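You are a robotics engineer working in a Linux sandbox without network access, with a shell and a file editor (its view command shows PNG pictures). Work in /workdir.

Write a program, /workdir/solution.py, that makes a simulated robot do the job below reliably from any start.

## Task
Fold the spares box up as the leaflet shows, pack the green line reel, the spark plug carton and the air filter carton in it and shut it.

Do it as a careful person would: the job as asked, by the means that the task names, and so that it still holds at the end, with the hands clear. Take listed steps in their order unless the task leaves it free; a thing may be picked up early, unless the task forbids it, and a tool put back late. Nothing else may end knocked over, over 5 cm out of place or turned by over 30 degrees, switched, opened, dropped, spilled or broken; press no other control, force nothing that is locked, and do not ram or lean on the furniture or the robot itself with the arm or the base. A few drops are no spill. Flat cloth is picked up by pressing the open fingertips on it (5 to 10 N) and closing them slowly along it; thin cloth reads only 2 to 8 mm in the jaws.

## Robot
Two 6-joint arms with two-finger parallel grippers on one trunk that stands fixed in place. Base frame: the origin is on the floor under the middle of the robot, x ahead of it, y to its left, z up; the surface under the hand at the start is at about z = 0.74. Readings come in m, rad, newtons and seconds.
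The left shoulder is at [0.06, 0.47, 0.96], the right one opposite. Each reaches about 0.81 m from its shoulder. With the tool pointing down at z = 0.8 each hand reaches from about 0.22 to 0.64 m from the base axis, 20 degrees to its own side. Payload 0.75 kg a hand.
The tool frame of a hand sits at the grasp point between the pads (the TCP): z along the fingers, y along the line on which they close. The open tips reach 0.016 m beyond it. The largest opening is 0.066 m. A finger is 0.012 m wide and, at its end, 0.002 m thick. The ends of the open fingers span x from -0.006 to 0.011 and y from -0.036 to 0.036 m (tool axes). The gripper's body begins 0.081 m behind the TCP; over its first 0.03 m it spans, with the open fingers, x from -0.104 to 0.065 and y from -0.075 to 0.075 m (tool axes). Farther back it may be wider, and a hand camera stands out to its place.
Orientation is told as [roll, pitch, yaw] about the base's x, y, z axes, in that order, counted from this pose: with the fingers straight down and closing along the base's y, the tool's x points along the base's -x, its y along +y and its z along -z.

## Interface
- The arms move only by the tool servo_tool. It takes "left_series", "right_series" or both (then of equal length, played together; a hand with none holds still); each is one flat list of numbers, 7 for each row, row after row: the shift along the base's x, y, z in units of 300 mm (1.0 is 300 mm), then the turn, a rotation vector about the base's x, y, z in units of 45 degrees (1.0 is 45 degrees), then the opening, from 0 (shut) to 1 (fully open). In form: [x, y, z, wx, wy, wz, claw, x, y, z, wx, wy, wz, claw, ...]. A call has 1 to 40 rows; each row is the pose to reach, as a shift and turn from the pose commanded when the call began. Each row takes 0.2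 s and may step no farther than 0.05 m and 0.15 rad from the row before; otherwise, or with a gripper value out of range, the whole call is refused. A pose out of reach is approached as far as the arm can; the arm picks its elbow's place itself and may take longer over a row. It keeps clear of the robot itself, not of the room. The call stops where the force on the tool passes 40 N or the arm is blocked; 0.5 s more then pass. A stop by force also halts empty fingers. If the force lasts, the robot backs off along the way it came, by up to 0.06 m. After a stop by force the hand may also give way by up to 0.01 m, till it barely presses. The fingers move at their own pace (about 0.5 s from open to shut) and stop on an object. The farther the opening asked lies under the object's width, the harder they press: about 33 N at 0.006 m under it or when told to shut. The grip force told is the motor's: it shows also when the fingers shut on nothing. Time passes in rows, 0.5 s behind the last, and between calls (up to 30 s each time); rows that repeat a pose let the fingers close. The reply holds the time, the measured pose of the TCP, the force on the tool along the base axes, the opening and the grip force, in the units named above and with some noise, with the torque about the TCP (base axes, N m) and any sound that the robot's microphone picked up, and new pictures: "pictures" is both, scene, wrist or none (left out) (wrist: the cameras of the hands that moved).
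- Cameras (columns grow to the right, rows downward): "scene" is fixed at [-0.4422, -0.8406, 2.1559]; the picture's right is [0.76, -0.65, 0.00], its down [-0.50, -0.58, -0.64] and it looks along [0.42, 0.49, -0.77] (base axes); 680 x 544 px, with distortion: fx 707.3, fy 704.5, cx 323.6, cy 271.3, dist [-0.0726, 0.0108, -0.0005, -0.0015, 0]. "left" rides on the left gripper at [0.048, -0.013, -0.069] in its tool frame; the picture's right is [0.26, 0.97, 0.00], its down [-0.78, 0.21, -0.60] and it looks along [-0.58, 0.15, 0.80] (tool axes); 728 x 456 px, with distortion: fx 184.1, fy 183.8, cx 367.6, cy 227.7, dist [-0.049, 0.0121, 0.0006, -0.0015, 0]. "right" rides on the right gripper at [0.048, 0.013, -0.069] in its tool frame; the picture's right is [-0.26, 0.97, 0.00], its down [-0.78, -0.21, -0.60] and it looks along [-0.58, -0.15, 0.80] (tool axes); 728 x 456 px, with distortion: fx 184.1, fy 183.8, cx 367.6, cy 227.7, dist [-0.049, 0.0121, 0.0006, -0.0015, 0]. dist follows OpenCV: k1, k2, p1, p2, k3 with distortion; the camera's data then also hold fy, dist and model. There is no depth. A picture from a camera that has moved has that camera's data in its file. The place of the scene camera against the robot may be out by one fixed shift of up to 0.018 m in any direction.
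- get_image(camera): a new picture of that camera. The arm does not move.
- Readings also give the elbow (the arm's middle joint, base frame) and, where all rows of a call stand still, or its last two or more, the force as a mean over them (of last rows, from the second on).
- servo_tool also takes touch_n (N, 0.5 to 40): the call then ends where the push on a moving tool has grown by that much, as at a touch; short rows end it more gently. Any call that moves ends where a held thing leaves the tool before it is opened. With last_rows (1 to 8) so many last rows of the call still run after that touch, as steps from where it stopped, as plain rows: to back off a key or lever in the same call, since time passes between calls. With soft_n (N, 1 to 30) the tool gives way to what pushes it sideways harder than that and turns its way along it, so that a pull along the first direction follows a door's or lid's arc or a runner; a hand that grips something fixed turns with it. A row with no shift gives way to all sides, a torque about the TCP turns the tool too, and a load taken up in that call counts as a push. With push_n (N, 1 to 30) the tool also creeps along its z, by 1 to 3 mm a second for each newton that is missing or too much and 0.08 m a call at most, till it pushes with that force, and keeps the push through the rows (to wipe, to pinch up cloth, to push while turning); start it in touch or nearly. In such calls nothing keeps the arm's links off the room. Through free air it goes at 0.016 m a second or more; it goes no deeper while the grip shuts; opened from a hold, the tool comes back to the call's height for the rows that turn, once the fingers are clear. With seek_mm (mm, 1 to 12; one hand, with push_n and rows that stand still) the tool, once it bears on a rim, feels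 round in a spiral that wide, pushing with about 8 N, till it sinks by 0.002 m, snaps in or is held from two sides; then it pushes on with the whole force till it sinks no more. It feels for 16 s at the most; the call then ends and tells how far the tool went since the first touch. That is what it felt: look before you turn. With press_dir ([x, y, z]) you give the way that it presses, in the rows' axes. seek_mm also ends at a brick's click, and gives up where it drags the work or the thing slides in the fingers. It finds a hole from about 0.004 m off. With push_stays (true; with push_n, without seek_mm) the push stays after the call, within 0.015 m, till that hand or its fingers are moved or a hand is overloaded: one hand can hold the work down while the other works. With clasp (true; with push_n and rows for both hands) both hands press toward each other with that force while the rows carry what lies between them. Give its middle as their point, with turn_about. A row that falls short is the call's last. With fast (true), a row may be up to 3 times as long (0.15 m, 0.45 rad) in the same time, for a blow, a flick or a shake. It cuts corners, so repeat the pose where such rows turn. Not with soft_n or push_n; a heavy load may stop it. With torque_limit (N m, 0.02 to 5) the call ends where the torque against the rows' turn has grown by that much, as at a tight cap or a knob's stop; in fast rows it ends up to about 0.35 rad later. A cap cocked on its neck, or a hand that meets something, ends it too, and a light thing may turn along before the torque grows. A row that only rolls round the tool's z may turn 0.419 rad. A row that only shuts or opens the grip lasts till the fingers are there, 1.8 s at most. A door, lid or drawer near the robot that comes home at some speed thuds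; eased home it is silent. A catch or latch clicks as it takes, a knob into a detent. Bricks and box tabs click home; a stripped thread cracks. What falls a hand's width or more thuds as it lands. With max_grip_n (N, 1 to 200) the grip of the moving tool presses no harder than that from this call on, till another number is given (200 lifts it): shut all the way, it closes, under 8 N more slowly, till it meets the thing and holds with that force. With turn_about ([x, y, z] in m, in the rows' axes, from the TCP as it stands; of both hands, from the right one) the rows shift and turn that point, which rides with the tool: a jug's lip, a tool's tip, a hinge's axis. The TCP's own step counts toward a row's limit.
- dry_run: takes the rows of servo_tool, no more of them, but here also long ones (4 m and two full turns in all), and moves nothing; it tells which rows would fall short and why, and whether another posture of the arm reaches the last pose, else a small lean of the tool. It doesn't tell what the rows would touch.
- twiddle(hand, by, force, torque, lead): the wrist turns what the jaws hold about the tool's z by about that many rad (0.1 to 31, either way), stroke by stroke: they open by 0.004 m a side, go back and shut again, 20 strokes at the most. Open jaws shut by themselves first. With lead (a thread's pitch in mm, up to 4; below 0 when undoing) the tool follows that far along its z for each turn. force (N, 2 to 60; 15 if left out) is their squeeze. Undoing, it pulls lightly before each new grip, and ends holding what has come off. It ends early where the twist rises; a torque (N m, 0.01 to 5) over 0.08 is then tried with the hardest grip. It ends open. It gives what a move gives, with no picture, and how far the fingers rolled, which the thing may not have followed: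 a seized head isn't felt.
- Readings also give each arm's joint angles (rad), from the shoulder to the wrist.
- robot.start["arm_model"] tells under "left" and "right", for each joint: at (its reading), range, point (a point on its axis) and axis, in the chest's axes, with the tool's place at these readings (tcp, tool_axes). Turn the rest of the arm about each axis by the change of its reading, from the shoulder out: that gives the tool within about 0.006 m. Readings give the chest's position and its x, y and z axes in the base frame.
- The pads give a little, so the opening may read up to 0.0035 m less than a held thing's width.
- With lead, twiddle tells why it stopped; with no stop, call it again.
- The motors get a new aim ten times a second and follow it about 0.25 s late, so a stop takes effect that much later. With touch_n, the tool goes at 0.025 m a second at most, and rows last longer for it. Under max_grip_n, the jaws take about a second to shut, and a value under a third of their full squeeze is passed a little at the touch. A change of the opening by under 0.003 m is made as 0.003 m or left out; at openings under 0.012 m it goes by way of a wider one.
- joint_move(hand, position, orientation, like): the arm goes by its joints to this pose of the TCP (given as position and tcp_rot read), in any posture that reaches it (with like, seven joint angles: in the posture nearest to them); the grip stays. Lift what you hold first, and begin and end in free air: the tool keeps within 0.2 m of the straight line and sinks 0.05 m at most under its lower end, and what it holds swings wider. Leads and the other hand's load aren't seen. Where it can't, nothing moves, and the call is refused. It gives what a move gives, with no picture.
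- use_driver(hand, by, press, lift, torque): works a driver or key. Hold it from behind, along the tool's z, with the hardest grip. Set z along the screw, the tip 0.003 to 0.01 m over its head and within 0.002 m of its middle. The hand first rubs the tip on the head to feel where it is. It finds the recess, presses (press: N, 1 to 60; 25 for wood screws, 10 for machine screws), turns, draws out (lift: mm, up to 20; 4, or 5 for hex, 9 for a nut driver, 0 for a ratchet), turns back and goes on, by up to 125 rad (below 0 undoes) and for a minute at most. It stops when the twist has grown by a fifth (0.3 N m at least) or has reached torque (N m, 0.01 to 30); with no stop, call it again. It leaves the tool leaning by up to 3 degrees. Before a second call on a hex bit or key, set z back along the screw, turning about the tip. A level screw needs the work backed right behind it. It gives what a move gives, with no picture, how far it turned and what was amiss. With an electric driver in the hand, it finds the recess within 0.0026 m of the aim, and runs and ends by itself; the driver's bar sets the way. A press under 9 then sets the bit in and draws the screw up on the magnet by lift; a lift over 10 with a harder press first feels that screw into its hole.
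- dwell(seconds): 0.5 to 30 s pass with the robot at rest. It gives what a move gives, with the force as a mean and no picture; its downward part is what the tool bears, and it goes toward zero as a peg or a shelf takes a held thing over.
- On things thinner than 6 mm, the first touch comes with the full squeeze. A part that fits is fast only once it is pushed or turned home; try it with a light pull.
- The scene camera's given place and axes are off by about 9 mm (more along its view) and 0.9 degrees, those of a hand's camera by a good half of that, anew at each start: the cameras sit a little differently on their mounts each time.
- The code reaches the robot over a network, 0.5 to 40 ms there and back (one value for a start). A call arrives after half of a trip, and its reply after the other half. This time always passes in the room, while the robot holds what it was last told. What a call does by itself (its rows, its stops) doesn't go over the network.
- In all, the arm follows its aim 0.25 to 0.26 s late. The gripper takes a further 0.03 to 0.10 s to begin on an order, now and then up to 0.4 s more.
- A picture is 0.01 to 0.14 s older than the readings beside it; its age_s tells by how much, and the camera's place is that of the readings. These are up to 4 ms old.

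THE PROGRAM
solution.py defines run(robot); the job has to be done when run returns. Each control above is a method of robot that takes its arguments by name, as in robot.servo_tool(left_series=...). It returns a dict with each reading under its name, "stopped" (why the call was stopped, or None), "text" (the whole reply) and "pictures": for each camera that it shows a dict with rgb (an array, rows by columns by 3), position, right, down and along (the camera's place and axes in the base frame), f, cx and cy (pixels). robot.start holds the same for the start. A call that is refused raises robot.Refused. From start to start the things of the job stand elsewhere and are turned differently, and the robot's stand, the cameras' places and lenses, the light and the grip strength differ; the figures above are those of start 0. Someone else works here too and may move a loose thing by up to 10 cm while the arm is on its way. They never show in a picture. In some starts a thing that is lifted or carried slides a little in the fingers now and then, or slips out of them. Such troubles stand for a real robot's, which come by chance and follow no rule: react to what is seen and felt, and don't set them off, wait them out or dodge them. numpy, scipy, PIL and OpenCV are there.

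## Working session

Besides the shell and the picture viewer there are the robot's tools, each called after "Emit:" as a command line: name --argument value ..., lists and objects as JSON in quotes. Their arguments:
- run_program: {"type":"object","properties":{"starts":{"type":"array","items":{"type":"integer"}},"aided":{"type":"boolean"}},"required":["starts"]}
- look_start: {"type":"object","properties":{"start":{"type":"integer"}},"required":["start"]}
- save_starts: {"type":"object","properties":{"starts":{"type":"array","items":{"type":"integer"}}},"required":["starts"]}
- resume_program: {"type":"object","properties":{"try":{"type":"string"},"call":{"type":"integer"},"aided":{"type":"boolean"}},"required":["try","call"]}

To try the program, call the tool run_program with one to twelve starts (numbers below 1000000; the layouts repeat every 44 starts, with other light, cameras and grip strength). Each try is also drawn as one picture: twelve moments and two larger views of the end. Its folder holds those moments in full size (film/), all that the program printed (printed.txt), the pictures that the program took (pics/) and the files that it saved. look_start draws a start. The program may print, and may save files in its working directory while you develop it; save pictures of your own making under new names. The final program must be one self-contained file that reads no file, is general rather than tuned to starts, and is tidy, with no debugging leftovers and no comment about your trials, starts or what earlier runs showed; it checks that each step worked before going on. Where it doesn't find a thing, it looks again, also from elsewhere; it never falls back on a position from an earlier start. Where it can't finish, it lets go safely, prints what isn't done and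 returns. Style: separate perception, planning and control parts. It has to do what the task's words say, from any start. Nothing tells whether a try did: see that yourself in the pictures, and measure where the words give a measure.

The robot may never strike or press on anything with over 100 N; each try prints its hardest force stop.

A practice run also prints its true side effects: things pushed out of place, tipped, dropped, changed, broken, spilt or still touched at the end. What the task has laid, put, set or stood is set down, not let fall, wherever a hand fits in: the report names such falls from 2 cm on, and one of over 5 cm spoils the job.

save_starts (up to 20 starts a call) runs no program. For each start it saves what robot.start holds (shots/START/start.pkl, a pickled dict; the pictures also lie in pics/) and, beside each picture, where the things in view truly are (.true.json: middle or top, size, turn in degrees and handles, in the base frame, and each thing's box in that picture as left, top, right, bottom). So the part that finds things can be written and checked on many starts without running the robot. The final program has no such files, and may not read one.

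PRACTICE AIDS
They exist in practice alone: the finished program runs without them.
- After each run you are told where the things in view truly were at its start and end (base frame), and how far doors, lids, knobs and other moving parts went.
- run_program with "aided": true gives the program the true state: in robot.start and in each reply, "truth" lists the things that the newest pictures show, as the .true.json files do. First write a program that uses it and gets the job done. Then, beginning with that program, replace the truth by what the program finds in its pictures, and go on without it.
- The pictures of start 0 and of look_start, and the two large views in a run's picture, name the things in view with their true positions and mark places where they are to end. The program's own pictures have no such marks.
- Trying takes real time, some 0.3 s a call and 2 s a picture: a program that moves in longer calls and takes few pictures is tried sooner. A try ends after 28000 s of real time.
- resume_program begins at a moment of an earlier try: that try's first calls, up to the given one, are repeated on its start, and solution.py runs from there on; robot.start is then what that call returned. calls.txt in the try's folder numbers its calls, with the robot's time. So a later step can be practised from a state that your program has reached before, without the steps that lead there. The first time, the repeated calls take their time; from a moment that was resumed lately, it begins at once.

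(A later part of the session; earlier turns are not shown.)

```bash
cd /workdir && cat p/1_models.py
```

```text
"""Folds the spares box, packs the three spares in it and shuts it.

The box frame has u across the box, v towards its front wall and z up. Figures that describe the box are in
mm and degrees, frames and everything in the robot's base frame in m and rad.
"""
import re
from collections import namedtuple

import cv2
import numpy as np
from scipy.optimize import least_squares
from scipy.spatial.transform import Rotation

# ======================================================================================================
# Models: geometry, the blank, the spares and the arms
# ======================================================================================================

MM = 1e-3
UP = np.array([0., 0., 1.])
TABLE = 0.74
HANDS = ('left', 'right')
OWN_SIDE = {'left': 1, 'right': -1}
OTHER = {'left': 'right', 'right': 'left'}


class Trouble(Exception):
    """A step did not go as planned."""


class Slipped(Trouble):
    """A move ended because something left the fingers."""


def vec(*values):
    return np.array(values, float)


def unit(v):
    return v / np.linalg.norm(v)


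def sin(degrees):
    return np.sin(np.radians(degrees))


def cos(degrees):
    return np.cos(np.radians(degrees))


def rot(rotation_vector):
    return cv2.Rodrigues(np.asarray(rotation_vector, float))[0]


def rotvec(matrix):
    return Rotation.from_matrix(matrix).as_rotvec()


def frame(rotation=np.eye(3), origin=(0, 0, 0)):
    out = np.eye(4)
    out[:3, :3], out[:3, 3] = rotation, origin
    return out


def level_frame(x, y, yaw, z):
    return frame(rot(UP * yaw), (x, y, z))


def apply(transform, points):
    return np.asarray(points, float) @ transform[:3, :3].T + transform[:3, 3]


def inverse(transform):
    return frame(transform[:3, :3].T, -transform[:3, :3].T @ transform[:3, 3])


def turn_about(point, rotation_vector):
    rotation = rot(rotation_vector)
    return frame(rotation, point - rotation @ point)


def between(a, b, share):
    turn = rotvec(b[:3, :3] @ a[:3, :3].T)
    return frame(rot(turn * share) @ a[:3, :3], a[:3, 3] + (b[:3, 3] - a[:3, 3]) * share)


def gap(a, b):
    """Distance and angle between two frames."""
    return np.linalg.norm(b[:3, 3] - a[:3, 3]), np.linalg.norm(rotvec(b[:3, :3] @ a[:3, :3].T))


def placed(places, points):
    """Where level points come to lie at each of many places (x, y, yaw): places by points by 2."""
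    c, s = np.cos(places[:, 2:]), np.sin(places[:, 2:])
    u, v = points[:, 0], points[:, 1]
    return np.stack([places[:, :1] + c * u - s * v, places[:, 1:2] + s * u + c * v], -1)


def grid(*axes):
    return np.stack(np.meshgrid(*axes, indexing='ij'), -1).reshape(-1, len(axes))


CARD = 2.7
FACE = CARD / 2
Panel = namedtuple('Panel', 'parent crease away outline')


def blank_panels():
    """The flat blank; each panel hangs on its parent by a crease through a point, and extends away from it."""
    def whole(half):
        return half + [(-u, v) for u, v in reversed(half)]

    panels = {
        'base': Panel(None, None, None, whole([(81.5, -71.6), (81.5, 71.6)])),
        'front': Panel('base', (0, 71.6), (0, 1), whole([(83, 71.6), (83, 115.5), (79, 115.5), (79, 116.5)])),
        'top': Panel('front', (0, 116.5), (0, 1), whole([(79, 116.5), (79, 123.5)])),
        'inner': Panel('top', (0, 123.5), (0, 1), whole(
            [(79, 123.5), (76.5, 165), (62, 165), (60.5, 168), (30.5, 168), (29, 165)])),
        'back': Panel('base', (0, -71.6), (0, -1), whole([(83, -116.5), (83, -71.6)])),
        'lid': Panel('back', (0, -116.5), (0, -1), whole([(79, -249.5), (79, -243), (77, -243), (77, -116.5)])),
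        'flap': Panel('lid', (0, -249.5), (0, -1), whole([(61.5, -286.3), (73, -249.5)])),
    }
    for word, s in (('far', 1), ('near', -1)):
        for name, parent, crease, away, outline in (
                ('side', 'base', (81.5, 0), (1, 0), [(81.5, -68.3), (127, -68.3), (127, 68.3), (81.5, 68.3)]),
                ('front ear', word + ' side', (0, 68.3), (0, 1),
                 [(85, 68.3), (126, 68.3), (126, 106), (116, 126.3), (85, 126.3)]),
                ('back ear', word + ' side', (0, -68.3), (0, -1),
                 [(85, -120.3), (116, -120.3), (126, -100), (126, -68.3), (85, -68.3)]),
                ('wing', 'lid', (77, 0), (1, 0),
                 [(77, -243), (115, -228), (115, -162), (107.5, -147), (98.5, -135), (88, -126), (77, -122)])):
            panels[f'{word} {name}'] = Panel(parent, (s * crease[0], crease[1]), (s * away[0], away[1]),
                                             [(s * u, v) for u, v in outline][::s])
    return panels


PANELS = blank_panels()
CREASES = list(PANELS)[1:]


def panel_frames(angles):
    """For each panel, the frame that takes its flat coordinates into the box frame at these crease angles."""
    frames = {'base': np.eye(4)}
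    for name in CREASES:
        parent, crease, away, _ = PANELS[name]
        axis = vec(away[1], -away[0], 0) * np.radians(angles.get(name, 0))
        frames[name] = frames[parent] @ turn_about(vec(*crease, 0) * MM, axis)
    return frames


def panel_point(name, angles, u, v, height=0):
    return apply(panel_frames(angles)[name], vec(u, v, height) * MM) / MM


def hangs_on(name, creases):
    return name is not None and (name in creases or hangs_on(PANELS[name].parent, creases))


def outline_samples(spacing=4.):
    """Points along every panel's outline (flat), the outline's direction there and the panel's index."""
    points, along, owner = [], [], []
    for index, panel in enumerate(PANELS.values()):
        corners = np.array(panel.outline, float)
        for a, b in zip(corners, np.roll(corners, -1, 0)):
            count = int(np.linalg.norm(b - a) / spacing)
            points += [[*(a + (b - a) * (k + .5) / count), 0] for k in range(count)]
            along += [[*unit(b - a), 0]] * count
            owner += [index] * count
    return np.array(points) * MM, np.array(along), np.array(owner)


OUTLINE, OUTLINE_ALONG, OUTLINE_OWNER = outline_samples()


def folded(angles, points=OUTLINE, owner=OUTLINE_OWNER):
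    """Flat points of the given panels, in the box frame at these crease angles."""
    frames = np.array(list(panel_frames(angles).values()))[owner]
    return np.einsum('nij,nj->ni', frames[:, :3, :3], points) + frames[:, :3, 3]


REEL, PLUG, FILTER = 'green line reel', 'spark plug carton', 'air filter carton'
SIZES = {REEL: (48, 48, 18), PLUG: (66, 19, 19), FILTER: (50, 38, 17)}


def spare_corners(name):
    """Corners of a spare's hull, about the middle of its underside."""
    length, width, height = np.array(SIZES[name]) * MM
    if name == REEL:
        rim = np.c_[cos(np.arange(0, 360, 15)), sin(np.arange(0, 360, 15))] * length / 2
    else:
        rim = grid((-length / 2, length / 2), (-width / 2, width / 2))
    return np.array([(*point, z) for z in (0, height) for point in rim])


TOOL_DOWN = np.diag([-1., 1., -1.])
TIP = vec(4.2, 0, 16) * MM
WRIST = vec(0, 0, -207) * MM
FULL_OPENING = 66


class Kinematics:
    """One arm's six turning joints, from the model that the robot tells."""

    USED = [0, 1, 3, 4, 5, 6]
    STIFFNESS = vec(90, 330, 230, 50, 120, 10)

    def __init__(self, start, hand):
        model = start['arm_model'][hand]
        chest = frame(np.array(start['chest axes'], float).T, start['chest position'])
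        self.home = np.array(model['at'], float)[self.USED]
        self.limits = np.array(model['range'], float)[self.USED]
        self.points = apply(chest, np.array(model['point'], float)[self.USED])
        self.axes = np.array([chest[:3, :3] @ unit(np.array(model['axis'][i], float)) for i in self.USED])
        u, _, vt = np.linalg.svd(np.array(model['tool_axes'], float).T)
        self.tool = chest @ frame(u @ vt, model['tcp'])
        self.roll_sense = np.sign(self.axes[5] @ self.tool[:3, 2])
        self.shoulder = vec(*self.points[0, :2], self.points[1, 2])

    def chain(self, q):
        """The tool's pose, and each joint's point and axis."""
        place, points, axes = np.eye(4), [], []
        for point, axis, change in zip(self.points, self.axes, q - self.home):
            points.append(apply(place, point))
            axes.append(place[:3, :3] @ axis)
            place = place @ turn_about(point, axis * change)
        return place @ self.tool, np.array(points), np.array(axes)

    def forward(self, q):
        return self.chain(q)[0]

    def jacobian(self, q, point=(0, 0, 0)):
        pose, points, axes = self.chain(q)
        return pose, np.r_[np.cross(axes, apply(pose, point) - points).T, axes.T]

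    def solve(self, target, q):
        """Joint angles near q for the pose, and the distance by which they miss it."""
        for _ in range(40):
            pose, jacobian = self.jacobian(q)
            error = np.r_[target[:3, 3] - pose[:3, 3], rotvec(target[:3, :3] @ pose[:3, :3].T)]
            if np.abs(error).max() < 1e-5:
                break
            step = np.linalg.solve(jacobian.T @ jacobian + 1e-5 * np.eye(6), jacobian.T @ error)
            q = np.clip(q + step / max(1., np.abs(step).max() / 0.4), *self.limits.T)
        return q, np.linalg.norm(error[:3]) + 0.1 * np.linalg.norm(error[3:])

    def posture(self, target, q):
        """Like solve, for a pose that may be turned far about the fingers' axis."""
        across = target[:3, :3].T @ self.forward(q)[:3, :3]
        roll = np.arctan2(across[1, 0] - across[0, 1], across[0, 0] + across[1, 1]) - self.roll_sense * q[5]
        q = self.solve(target @ frame(rot(UP * roll)), np.r_[q[:5], 0])[0]
        q[5] = (q[5] - self.roll_sense * roll + np.pi) % (2 * np.pi) - np.pi
        return self.solve(target, np.clip(q, *self.limits.T))

    def wind_up(self, q, force):
        """How far the soft joints must be aimed beyond q for the fingertips to push with this force."""
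        return self.jacobian(q, TIP)[1][:3].T @ force / self.STIFFNESS

    def push(self, q, aim):
        """The force with which the fingertips push when the joints stay short of their aim."""
        return np.linalg.lstsq(np.array([self.wind_up(q, axis) for axis in np.eye(3)]).T, aim - q, rcond=None)[0]


FINGER_SPHERES = 10


def hand_spheres(pose, width):
    """The hand's bulk as rows of x, y, z and radius, the fingers first."""
    spheres = [(x, s * (width / 2 + y), z, r) for x, y, z, r in
               ((4, 1, 13, 3), (4, 4, 0, 7), (2, 8, -20, 12), (0, 13, -42, 17), (0, 14, -65, 18)) for s in (1, -1)]
    spheres += [(x, s * y, -95, r) for x, y, r in ((0, 60, 20), (15, 32, 18), (-15, 32, 18)) for s in (1, -1)]
    spheres += [(18, 0, -95, 18), (-18, 0, -95, 18), (55, 0, -78, 18), (-45, 0, -125, 15), (-80, 0, -122, 30),
                (0, 0, -130, 32), (0, 0, -170, 30), (0, 0, -207, 32)]
    spheres = np.array(spheres) * MM
    return np.c_[apply(pose, spheres[:, :3]), spheres[:, 3]]


def arm_spheres(kinematics, q, width):
    pose, points, _ = kinematics.chain(q)
    forearm = points[4] + np.linspace(0.12, 1, 7)[:, None] * (points[2] - points[4])
    return np.r_[hand_spheres(pose, width), np.c_[forearm, np.full(7, 0.028)]]


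def clearance(a, b):
    return (np.linalg.norm(a[:, None, :3] - b[:, :3], axis=2) - a[:, None, 3] - b[:, 3]).min()
```

```bash
cd /workdir && cat p/2_perception.py
```

```text
# ======================================================================================================
# Perception: the hands' cameras, the box, the table and the spares
# ======================================================================================================

class View:
    """One picture of a hand's camera, undistorted, with the arm's joint readings and with colour cues."""

    def __init__(self, picture, camera, q):
        self.camera, self.q = camera, q
        self.K = np.array([[picture['f'], 0, picture['cx']], [0, picture['fy'], picture['cy']], [0, 0, 1.]])
        rgb = cv2.undistort(np.ascontiguousarray(picture['rgb']), self.K, np.array(picture['dist'], float))
        self.size = rgb.shape[:2]
        self.colour = cv2.GaussianBlur(rgb.astype(np.float32), (0, 0), 0.7)
        logs = np.log(self.colour + 4)
        self.light = self.colour.max(-1)
        self.red, self.blue = logs[..., 0] - logs[..., 1], logs[..., 2] - logs[..., 1]
        if camera.table_tint is None:
            greenish = (np.abs(self.red + 0.25) < 0.18) & (np.abs(self.blue + 0.15) < 0.25) & (self.light > 60)
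            camera.table_tint = [np.median(cue[greenish]) for cue in (self.red, self.blue, self.light)]
        red, blue, light = camera.table_tint
        self.table = ((self.red < 0.55 * red) & (self.red > red - 0.22) & (np.abs(self.blue - blue) < 0.17)
                      & (self.light > 0.35 * light))
        self.card = (self.red > 0.3 * red) & (self.red < red + 0.7) & (self.blue < blue + 0.1) & (self.light > 45)
        self.evidence = self.card.astype(np.float32) - self.table

    def pose(self, joint_error):
        return self.camera.kinematics.forward(self.q + joint_error) @ self.camera.mount

    def project(self, points):
        return points[..., :2] / np.maximum(points[..., 2:], 1e-3) * self.K[[0, 1], [0, 1]] + self.K[:2, 2]

    def on_level(self, pose, pixels, height):
        """Where the pixels' rays meet a level plane; rays that never do land far away."""
        xy = (np.asarray(pixels, float) - self.K[:2, 2]) / self.K[[0, 1], [0, 1]]
        rays = np.concatenate([xy, np.ones_like(xy[..., :1])], -1) @ pose[:3, :3].T
        return pose[:2, 3] + rays[..., :2] * (height - pose[2, 3]) / np.minimum(rays[..., 2:], -1e-3)

    def inside(self, pixels, margin=0):
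        return np.all((pixels >= margin) & (pixels < vec(*self.size[::-1]) - 1 - margin), -1)


def sample(image, pixels):
    """The image at a two-dimensional array of pixels; 0 outside."""
    pixels = np.clip(pixels, -9, 9999).astype(np.float32)
    return cv2.remap(image.astype(np.float32, copy=False), pixels[..., 0], pixels[..., 1], cv2.INTER_LINEAR)


def normals(pixels, ahead):
    tangent = ahead - pixels
    return tangent[:, ::-1] * (1, -1) / (np.linalg.norm(tangent, axis=1, keepdims=True) + 1e-9)


def find_borders(pixels, normal, reach, inside, outside, cue):
    """Along each normal, the offset of the nearest step from one mask to another, placed where the cue has
    fallen half way; and whether there is one."""
    steps = np.arange(-reach - 3, reach + 3.1, 0.5)
    inside, outside, cue = (sample(image, pixels[:, None] + normal[:, None] * steps[:, None])
                            for image in (inside, outside, cue))
    middle = (cue[:, :-13] + cue[:, 13:]) / 2
    before, after = cue[:, 6:-7] - middle, cue[:, 7:-6] - middle
    good = (inside[:, :-13] > 0.5) & (outside[:, 13:] > 0.5) & (before >= 0) & (after < 0)
    offset = steps[6:-7] + 0.5 * before / np.maximum(before - after, 1e-3)
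    best = np.arange(len(good)), np.argmin(np.where(good, np.abs(offset), 1e3), 1)
    return offset[best], good[best]


def robust_step(residual, jacobian, scale, state, trust=1.):
    """One reweighted Gauss-Newton step and its covariance, for a state in units of its prior spread."""
    weight = np.full(len(residual), trust / scale ** 2)
    for _ in range(6):
        normal = (jacobian.T * weight) @ jacobian + np.eye(len(state))
        step = np.linalg.solve(normal, (jacobian.T * weight) @ residual - state)
        weight = trust / scale ** 2 / (1 + ((residual - jacobian @ step) / (0.6 * scale)) ** 2) ** 1.5
    return step, np.linalg.inv(normal)


class Camera:
    """A hand's camera: how it sits on the tool and in what colour it shows the table."""

    # The fingers as the camera sees them (tool x, outward from the pad, tool z), the one on its side first.
    FINGERS = np.array([[(15.4, 8.7, -10), (9.5, 0, 15.4), (-0.9, -0.1, 15.4), (-7.2, 1.4, -10)],
                        [(14.9, 8.3, -10), (9.3, -0.6, 15.4), (-0.9, -0.5, 15.4), (-8.2, 0.7, -10)]])

    def __init__(self, hand, kinematics, picture, tool):
        self.hand, self.kinematics, self.table_tint = hand, kinematics, None
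        u, _, vt = np.linalg.svd(np.array([picture['right'], picture['down'], picture['along']], float).T)
        self.mount = self.told_mount = inverse(tool) @ frame(u @ vt, picture['position'])

    def finger_outlines(self):
        points, along, side = [], [], np.sign(self.told_mount[1, 3])
        spacings = np.linspace(0, .9, 10), np.linspace(.2, .8, 6), np.linspace(.1, 1, 10)
        for sign, outline in zip((side, -side), self.FINGERS):
            corners = (outline + (0, FULL_OPENING / 2, 0)) * (1, sign, 1) * MM
            for a, b, shares in zip(corners, corners[1:], spacings):
                points += [a + (b - a) * share for share in shares]
                along += [unit(b - a)] * len(shares)
        return np.array(points), np.array(along)

    def calibrate(self, views):
        """Corrects the mount by where the fully open fingers show; they are what is dark in all the views."""
        points, along = self.finger_outlines()
        light = np.max([view.light for view in views], 0)
        dark, bright = light < 85, light > 1.5 * cv2.erode(light, np.ones((11, 11))) + 20

        def mount(x):
            return frame(self.told_mount[:3, :3] @ rot(x[3:] * 0.01), self.told_mount[:3, 3] + x[:3] * 4 * MM)

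        def seen(x, points):
            return views[0].project(apply(inverse(mount(x)), points))

        def fit(x):
            for reach in (24, 16, 10, 6, 3, 2, 2):
                pixels = seen(x, points)
                normal = normals(pixels, seen(x, points + along * 1e-4))
                middle = np.repeat(pixels.reshape(2, -1, 2).mean(1), len(pixels) // 2, 0)
                normal *= np.sign(np.sum((pixels - middle) * normal, 1, keepdims=True))
                offset, found = find_borders(pixels, normal, reach, dark, bright, -light)
                jacobian = np.stack([np.sum((seen(x + d, points) - pixels) * normal, 1) / 1e-3
                                     for d in np.eye(6) * 1e-3], 1)
                step, _ = robust_step(offset[found], jacobian[found], max(0.7, reach / 3), x)
                x = x + step
            return np.mean(found & (np.abs(offset - jacobian @ step) < 0.7)), x

        share, x = max((fit(x) for x in np.r_[np.zeros((1, 6)), np.eye(3, 6) * 1.5, np.eye(3, 6) * -1.5]),
                       key=lambda result: result[0])
        self.mount = mount(x)
        return share


def fill(mask, view, polygon):
    """Draws a polygon given in the camera's frame, as far as it lies before the lens."""
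    near, kept = 0.012, []
    for a, b in zip(polygon, np.roll(polygon, -1, 0)):
        if a[2] >= near:
            kept.append(a)
        if (a[2] >= near) != (b[2] >= near):
            kept.append(a + (b - a) * (near - a[2]) / (b[2] - a[2]))
    if len(kept) > 2:
        cv2.fillPoly(mask, [np.round(view.project(np.array(kept)) * 8).astype(np.int32)], 1, shift=3)


def card_mask(view, box_in_camera, angles):
    mask = np.zeros(view.size, np.uint8)
    for name, place in panel_frames(angles).items():
        outline = np.array(PANELS[name].outline, float)
        for height in (-FACE, FACE):
            fill(mask, view, apply(box_in_camera @ place, np.c_[outline, np.full(len(outline), height)] * MM))
    return mask


def silhouette(view, box_in_camera, angles):
    """The flat points on the card's outer contour, their panels, pixels and outward normals in the picture."""
    def seen(shift):
        return view.project(apply(box_in_camera, folded(angles, OUTLINE + shift)))

    pixels = seen(0)
    normal = normals(pixels, seen(OUTLINE_ALONG * 1e-4))
    normal *= np.sign(np.sum((seen(np.cross(OUTLINE_ALONG, UP) * MM) - pixels) * normal, 1, keepdims=True))
    rise = seen(UP * FACE * MM) - pixels
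    face = np.sign(np.sum(rise * normal, 1, keepdims=True))
    points, pixels = OUTLINE + face * UP * FACE * MM, pixels + face * rise
    beyond = sample(card_mask(view, box_in_camera, angles), pixels[:, None] + normal[:, None] * vec(2.5, 4)[:, None])
    keep = view.inside(pixels, 5) & (apply(box_in_camera, folded(angles))[:, 2] > 0.02) & (beyond.max(1) < 0.3)
    return points[keep], OUTLINE_OWNER[keep], pixels[keep], normal[keep]


class Belief:
    """A Kalman filter over the box's place, its crease angles and the errors of the arms' joint readings.

    A reading's error has a lasting part, and play that is new at each look."""

    PLACE, ANGLES = np.arange(3), np.arange(3, 17)
    OFFSET = {'left': np.arange(17, 23), 'right': np.arange(23, 29)}
    PLAY = {'left': np.arange(29, 35), 'right': np.arange(35, 41)}
    OFFSET_SPREAD = vec(15, 12, 12, 35, 35, 35) * 1e-3
    PLAY_SPREAD = vec(3, 3, 4, 8, 8, 8) * 1e-3

    def __init__(self):
        self.mean = np.zeros(41)
        self.cov = np.diag(np.r_[0.02, 0.02, 0.1, np.full(14, 0.7), np.tile(self.OFFSET_SPREAD, 2),
                                 np.tile(self.PLAY_SPREAD, 2)] ** 2)

    def copy(self):
        other = Belief()
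        other.mean, other.cov = self.mean.copy(), self.cov.copy()
        return other

    @property
    def place(self):
        return self.mean[self.PLACE]

    @property
    def box(self):
        return level_frame(*self.place, TABLE + FACE * MM)

    @property
    def angles(self):
        return dict(zip(CREASES, self.mean[self.ANGLES]))

    def joint_error(self, hand):
        return self.mean[self.OFFSET[hand]] + self.mean[self.PLAY[hand]]

    def camera_pose(self, view):
        return view.pose(self.joint_error(view.camera.hand))

    def box_in_camera(self, view):
        return inverse(self.camera_pose(view)) @ self.box

    def reset(self, index, mean, spread):
        self.mean[index] = mean
        self.cov[index], self.cov[:, index] = 0, 0
        self.cov[index, index] = np.square(spread)

    def expect_place(self, place):
        self.reset(self.PLACE, place, (0.015, 0.015, 0.08))

    def expect_angles(self, angles, spread=4.):
        for name, angle in angles.items():
            self.reset(self.ANGLES[CREASES.index(name)], angle, spread)

    def unsettle(self):
        """A hand has touched the box, which may have shifted and flexed."""
        self.expect_place(self.place)
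        self.cov[self.ANGLES, self.ANGLES] += np.where(self.mean[self.ANGLES] > 8, 2., 0.5) ** 2

    def fit(self, view, unknown=()):
        """Takes in the contour of the card against the table, leaving out what hangs on unknown creases.
        Returns how many contour points agree."""
        hand = view.camera.hand
        self.reset(self.PLAY[hand], 0, self.PLAY_SPREAD)
        prior, root = self.mean, np.linalg.cholesky(self.cov)
        left_out = np.array([hangs_on(name, unknown) for name in PANELS])
        cue, x = view.colour[..., 0] - view.colour[..., 1], np.zeros(len(prior))
        for reach in (32, 24, 16, 10, 6, 4, 3, 2):
            points, owner, pixels, normal = silhouette(view, self.box_in_camera(view), self.angles)
            if len(points) < 10:
                self.mean = prior
                return 0
            offset, found = find_borders(pixels, normal, reach, view.card, view.table, cue)
            found &= ~left_out[owner]
            jacobian = self.contour_jacobian(view, points[found], owner[found], normal[found]) @ root
            step, spread = robust_step(offset[found], jacobian, max(1., reach / 3), x, trust=0.3)
            x = x + step
            self.mean = prior + root @ x
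        self.cov = root @ spread @ root.T + np.diag(np.diag(self.cov)) * 1e-6
        return int(np.sum(np.abs(offset[found] - jacobian @ step) < 1))

    def contour_jacobian(self, view, points, owner, normal):
        def outward(belief):
            pixels = view.project(apply(belief.box_in_camera(view), folded(belief.angles, points, owner)))
            return np.sum(pixels * normal, 1)

        hand, start = view.camera.hand, outward(self)
        jacobian = np.zeros((len(points), len(self.mean)))
        for index in np.r_[self.PLACE, self.ANGLES, self.OFFSET[hand]]:
            other = self.copy()
            other.mean[index] += 1e-5
            jacobian[:, index] = (outward(other) - start) / 1e-5
        jacobian[:, self.PLAY[hand]] = jacobian[:, self.OFFSET[hand]]
        return jacobian

    def contradiction(self, view):
        """The share of the card's expected area in which the picture plainly shows the table."""
        mask = cv2.erode(card_mask(view, self.box_in_camera(view), self.angles), np.ones((7, 7))) > 0
        return view.table[mask].sum() / (np.abs(view.evidence[mask]).sum() + 500)


def search_box(belief, views, places):
    """Of the places (x, y, yaw), a few distinct ones at which the card and the table around it are seen best."""
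    angles = belief.angles
    centres = np.array([[*np.mean(panel.outline, 0), 0] for panel in PANELS.values()]) * MM
    on_card = folded(angles, (0.75 * OUTLINE + 0.25 * centres[OUTLINE_OWNER]))[::6]
    rim = folded(angles)
    rim, outward = rim[::4], np.cross(OUTLINE_ALONG, UP)[::4]
    around = rim + outward * 12 * MM
    around = around[np.linalg.norm(around[:, None, :2] - rim[:, :2], axis=2).min(1) > 11 * MM] * (1, 1, 0)
    flat = cv2.convexHull((rim[:, :2] / MM).astype(np.float32))
    around = around[[cv2.pointPolygonTest(flat, tuple(point[:2] / MM), True) < 0 for point in around]]
    points, weights = np.r_[on_card, around], np.r_[np.ones(len(on_card)), np.full(len(around), -2.)]
    scores = np.zeros(len(places))
    for view in views:
        to_camera = inverse(belief.camera_pose(view))
        evidence = cv2.GaussianBlur(view.evidence, (0, 0), 2)
        for part in np.array_split(np.arange(len(places)), len(places) // 4000 + 1):
            heights = np.broadcast_to(points[:, 2:] + TABLE, (len(part), len(points), 1))
            world = np.concatenate([placed(places[part], points), heights], -1)
            scores[part] += sample(evidence, view.project(apply(to_camera, world))) @ weights
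    best = []
    for _ in range(6):
        best.append(places[np.argmax(scores)])
        apart = places - best[-1]
        scores[(np.hypot(apart[:, 0], apart[:, 1]) < 0.04) & (np.cos(apart[:, 2]) > cos(20))] = -np.inf
    return best


def locate_box(belief, views, places):
    """The belief with the box where its contour fits best, and the number of contour points that agree."""
    results = []
    for place in search_box(belief, views, places):
        trial = belief.copy()
        trial.expect_place(place)
        results.append((trial, sum(trial.fit(view) for view in views)))
    return max(results, key=lambda result: result[1])


def flat_map():
    """The flat blank at one pixel a mm, each panel drawn in its number (from 1 on)."""
    image = np.zeros((600, 600), np.uint8)
    for number, panel in enumerate(PANELS.values(), 1):
        cv2.fillPoly(image, [np.round(np.add(panel.outline, 300)).astype(np.int32)], number)
    return image


FLAT_MAP = flat_map()


def cast(rays, box_in_camera, angles, chosen, behind=(0, np.inf)):
    """For each ray the number of the first of the chosen panels that it meets, and at what depth."""
    numbers, depths = behind
    for index, place in enumerate(panel_frames(angles).values()):
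        if chosen[index]:
            to_panel = inverse(box_in_camera @ place)
            along = rays @ to_panel[:3, :3].T
            depth = -to_panel[2, 3] / (along[:, 2] + 1e-9)
            u, v = np.clip((to_panel[:2, 3] + along[:, :2] * depth[:, None]) / MM + 300.5, 0, 599).astype(int).T
            met = (FLAT_MAP[v, u] == index + 1) & (depth > 0) & (depth < depths)
            numbers, depths = np.where(met, index + 1, numbers), np.where(met, depth, depths)
    return numbers, depths


def misfits(belief, view, options, table):
    """For each set of angles, the area (mm2) of the picture that it fails to explain. Each panel should show as
    card of an even brightness, and what lies beside the panels as table."""
    moving = np.array([hangs_on(name, options[0]) for name in PANELS])
    box, options = belief.box_in_camera(view), [{**belief.angles, **option} for option in options]
    reached = apply(box, np.concatenate([folded(angles)[moving[OUTLINE_OWNER]] for angles in options]))
    first, last = np.clip(np.percentile(view.project(reached), (0, 100), 0) + [[-8], [8]], 0, vec(*view.size[::-1]) - 1)
    pixels = grid(*(np.arange(a, b, 1.5) for a, b in zip(first, last))).astype(int)
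    evidence, shade = view.evidence[pixels[:, 1], pixels[:, 0]], np.log(view.light[pixels[:, 1], pixels[:, 0]] + 15)
    over_table = table.rim_distance(view.on_level(belief.camera_pose(view), pixels, TABLE)) > 0.01
    rays = np.c_[(pixels - view.K[:2, 2]) / view.K[[0, 1], [0, 1]], np.ones(len(pixels))]
    fixed, areas = cast(rays, box, belief.angles, ~moving), []
    for angles in options:
        numbers = cast(rays, box, angles, moving, fixed)[0] + np.zeros(len(rays), int)
        cost = np.where(numbers > 0, evidence < 0, (evidence > 0) * np.where(over_table, 1, 0.3))
        for number in np.unique(numbers[(numbers > 0) & (evidence > 0)]):
            on = (numbers == number) & (evidence > 0)
            cost[on] = np.minimum(((shade[on] - np.median(shade[on])) / 0.25) ** 2, 0.8) + 0.08 * moving[number - 1]
        areas.append(cost.sum())
    return np.array(areas) * (1.5 * np.linalg.norm(reached.mean(0)) / view.K[0, 0] / MM) ** 2


def choose_angles(belief, views, options, table, credit):
    """Of several sets of crease angles, the one that explains the pictures best; the first has some credit (mm2)."""
    areas = sum(misfits(belief, view, options, table) for view in views)
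    areas[0] -= credit
    return options[np.argmin(areas)]


class TableMap:
    """Where the table is, and where other things stand on it."""

    CELL, CORNER, SHAPE = 0.004, vec(0.1, -0.66), (170, 300)

    def __init__(self, belief, views):
        cells = self.CORNER + grid(*(np.arange(n) for n in self.SHAPE)).reshape(*self.SHAPE, 2) * self.CELL
        points = np.dstack([cells, np.full(self.SHAPE, TABLE)])
        green = np.zeros(self.SHAPE, bool)
        for view in views:
            green |= sample(view.table, view.project(apply(inverse(belief.camera_pose(view)), points))) > 0.9
        free = cv2.morphologyEx(green.astype(np.uint8), cv2.MORPH_OPEN, np.ones((3, 3)))
        self.draw(free, apply(belief.box, folded(belief.angles)), 3)
        _, labels, stats, _ = cv2.connectedComponentsWithStats(free)
        self.free = (labels == 1 + np.argmax(stats[1:, cv2.CC_STAT_AREA])).astype(np.uint8)
        self.top = cv2.fillConvexPoly(np.zeros_like(free), cv2.convexHull(cv2.findNonZero(self.free)), 1)
        self.to_rim = self.signed_distance(self.top)
        self.update_obstacles()

    def draw(self, image, points, margin):
        hull = cv2.convexHull(np.round((points[:, :2] - self.CORNER) / self.CELL).astype(np.int32)[:, ::-1].copy())
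        cv2.fillConvexPoly(image, hull, 1)
        cv2.polylines(image, [hull], True, 1, 2 * margin)

    def signed_distance(self, mask):
        inside, outside = (cv2.distanceTransform(m.astype(np.uint8), cv2.DIST_L2, 5) for m in (mask > 0, mask == 0))
        return np.minimum(inside - outside, 99) * self.CELL

    def update_obstacles(self):
        taken = cv2.morphologyEx(self.top - self.free * self.top, cv2.MORPH_OPEN, np.ones((5, 5)))
        self.to_obstacle = self.signed_distance(taken == 0)

    def discount(self, spares):
        """The spares are kept track of by themselves, so they are no obstacles of the map."""
        for name, place in spares.items():
            self.draw(self.free, apply(place, spare_corners(name)), 7)
        self.update_obstacles()

    def look_up(self, distances, points):
        cell = np.clip(np.round((points[..., :2] - self.CORNER) / self.CELL), 0, vec(*self.SHAPE) - 1).astype(int)
        return distances[cell[..., 0], cell[..., 1]]

    def rim_distance(self, points):
        return self.look_up(self.to_rim, points)

    def obstacle_distance(self, points):
        return self.look_up(self.to_obstacle, points)


def spare_blobs(view, name):
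    """The pixels of each patch in the spare's colour, with the print and glare that belong to it."""
    red, blue = view.red - view.camera.table_tint[0], view.blue - view.camera.table_tint[1]
    pale = (view.light > 110) & (red > 0.06) & (blue > np.minimum(0.07, -0.04 - view.camera.table_tint[1]))
    surely, likely = {REEL: ((red < -0.2) & (blue < -0.2), (red < -0.12) & (blue < -0.12)),
                      PLUG: ((blue > 0.33) & (red < 0.1), (blue > 0.22) & (red < 0.2) | pale & (red < 0.3)),
                      FILTER: ((red > 0.55) & (blue > -0.1), (red > 0.4) & (blue > -0.12) | pale & (blue < 0.25))}[name]
    mask = cv2.morphologyEx(((surely | likely) & (view.light > 45)).astype(np.uint8), cv2.MORPH_OPEN, np.ones((3, 3)))
    labels = cv2.connectedComponents(cv2.dilate(mask, np.ones((3, 3))))[1] * mask
    seeds = np.bincount(labels[surely], minlength=1)
    return [np.argwhere(labels == label)[:, ::-1] for label in np.flatnonzero(seeds >= 12) if label]


def find_spare(view, pose, name, table, floor=TABLE):
    """The spare's frame and how badly its shape fits (m), or None. Pose is the camera's."""
    corners, to_camera = spare_corners(name), inverse(pose)
    directions = np.c_[cos(np.arange(0, 360, 15)), sin(np.arange(0, 360, 15))]
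    results = []
    for pixels in spare_blobs(view, name):
        middle = view.on_level(pose, pixels.mean(0), floor + 0.012)
        if len(pixels) < 60 or table.rim_distance(middle) < 0 or not view.inside(pixels, 2).all():
            continue
        extent = (pixels @ directions.T).max(0) + 0.5
        scale = apply(to_camera, vec(*middle, floor))[2] / view.K[0, 0]

        def misfit(x):
            seen = view.project(apply(to_camera @ level_frame(*x, floor), corners))
            return ((seen @ directions.T).max(0) - extent) * scale

        fits = [least_squares(misfit, (*middle, yaw), loss='soft_l1', f_scale=MM, x_scale=(MM, MM, 0.03))
                for yaw in (np.arange(4) * np.pi / 4 if name != REEL else [0])]
        best = min(fits, key=lambda fit: fit.cost)
        results.append((level_frame(*best.x, floor), float(np.sqrt(np.mean(best.fun ** 2)))))
    return min(results, key=lambda result: result[1], default=None)


def see_spare(belief, view, name, table):
    """Like find_spare, for a spare that lies on the table or on the floor of the box."""
    sighting = find_spare(view, belief.camera_pose(view), name, table)
    if sighting and np.all(np.abs((inverse(belief.box) @ sighting[0])[:2, 3]) < (0.08, 0.07)):
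        return find_spare(view, belief.camera_pose(view), name, table, TABLE + CARD * MM)
    return sighting


def nearest_alike(name, place, earlier):
    """Of the frames that describe a spare equally well, the one turned most like an earlier one."""
    turn = rotvec(place[:3, :3] @ earlier[:3, :3].T)[2]
    turn = 0 if name == REEL else (turn + np.pi / 2) % np.pi - np.pi / 2
    return frame(rot(UP * turn) @ earlier[:3, :3], place[:3, 3])


def track_box(belief, views, table, outcomes=(), credit=0):
    """The belief after new pictures. Outcomes are the sets of angles that some creases may have taken meanwhile."""
    for lost in (False, True):
        trial = belief.copy()
        if lost:
            around = grid(*[np.arange(-0.12, 0.121, 0.012)] * 2, np.radians(np.arange(-42, 43, 6)))
            trial = locate_box(trial, views, trial.place + around)[0]
        if outcomes:
            probe = trial.copy()
            for view in views:
                probe.fit(view, unknown=outcomes[0])
            trial.expect_place(probe.place)
            trial.expect_angles(choose_angles(probe, views, outcomes, table, credit))
        support = sum(trial.fit(view) for view in views)
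        if support >= 25 and max(trial.contradiction(view) for view in views) < 0.04:
            return trial
    raise Trouble('the box does not look as expected')
```

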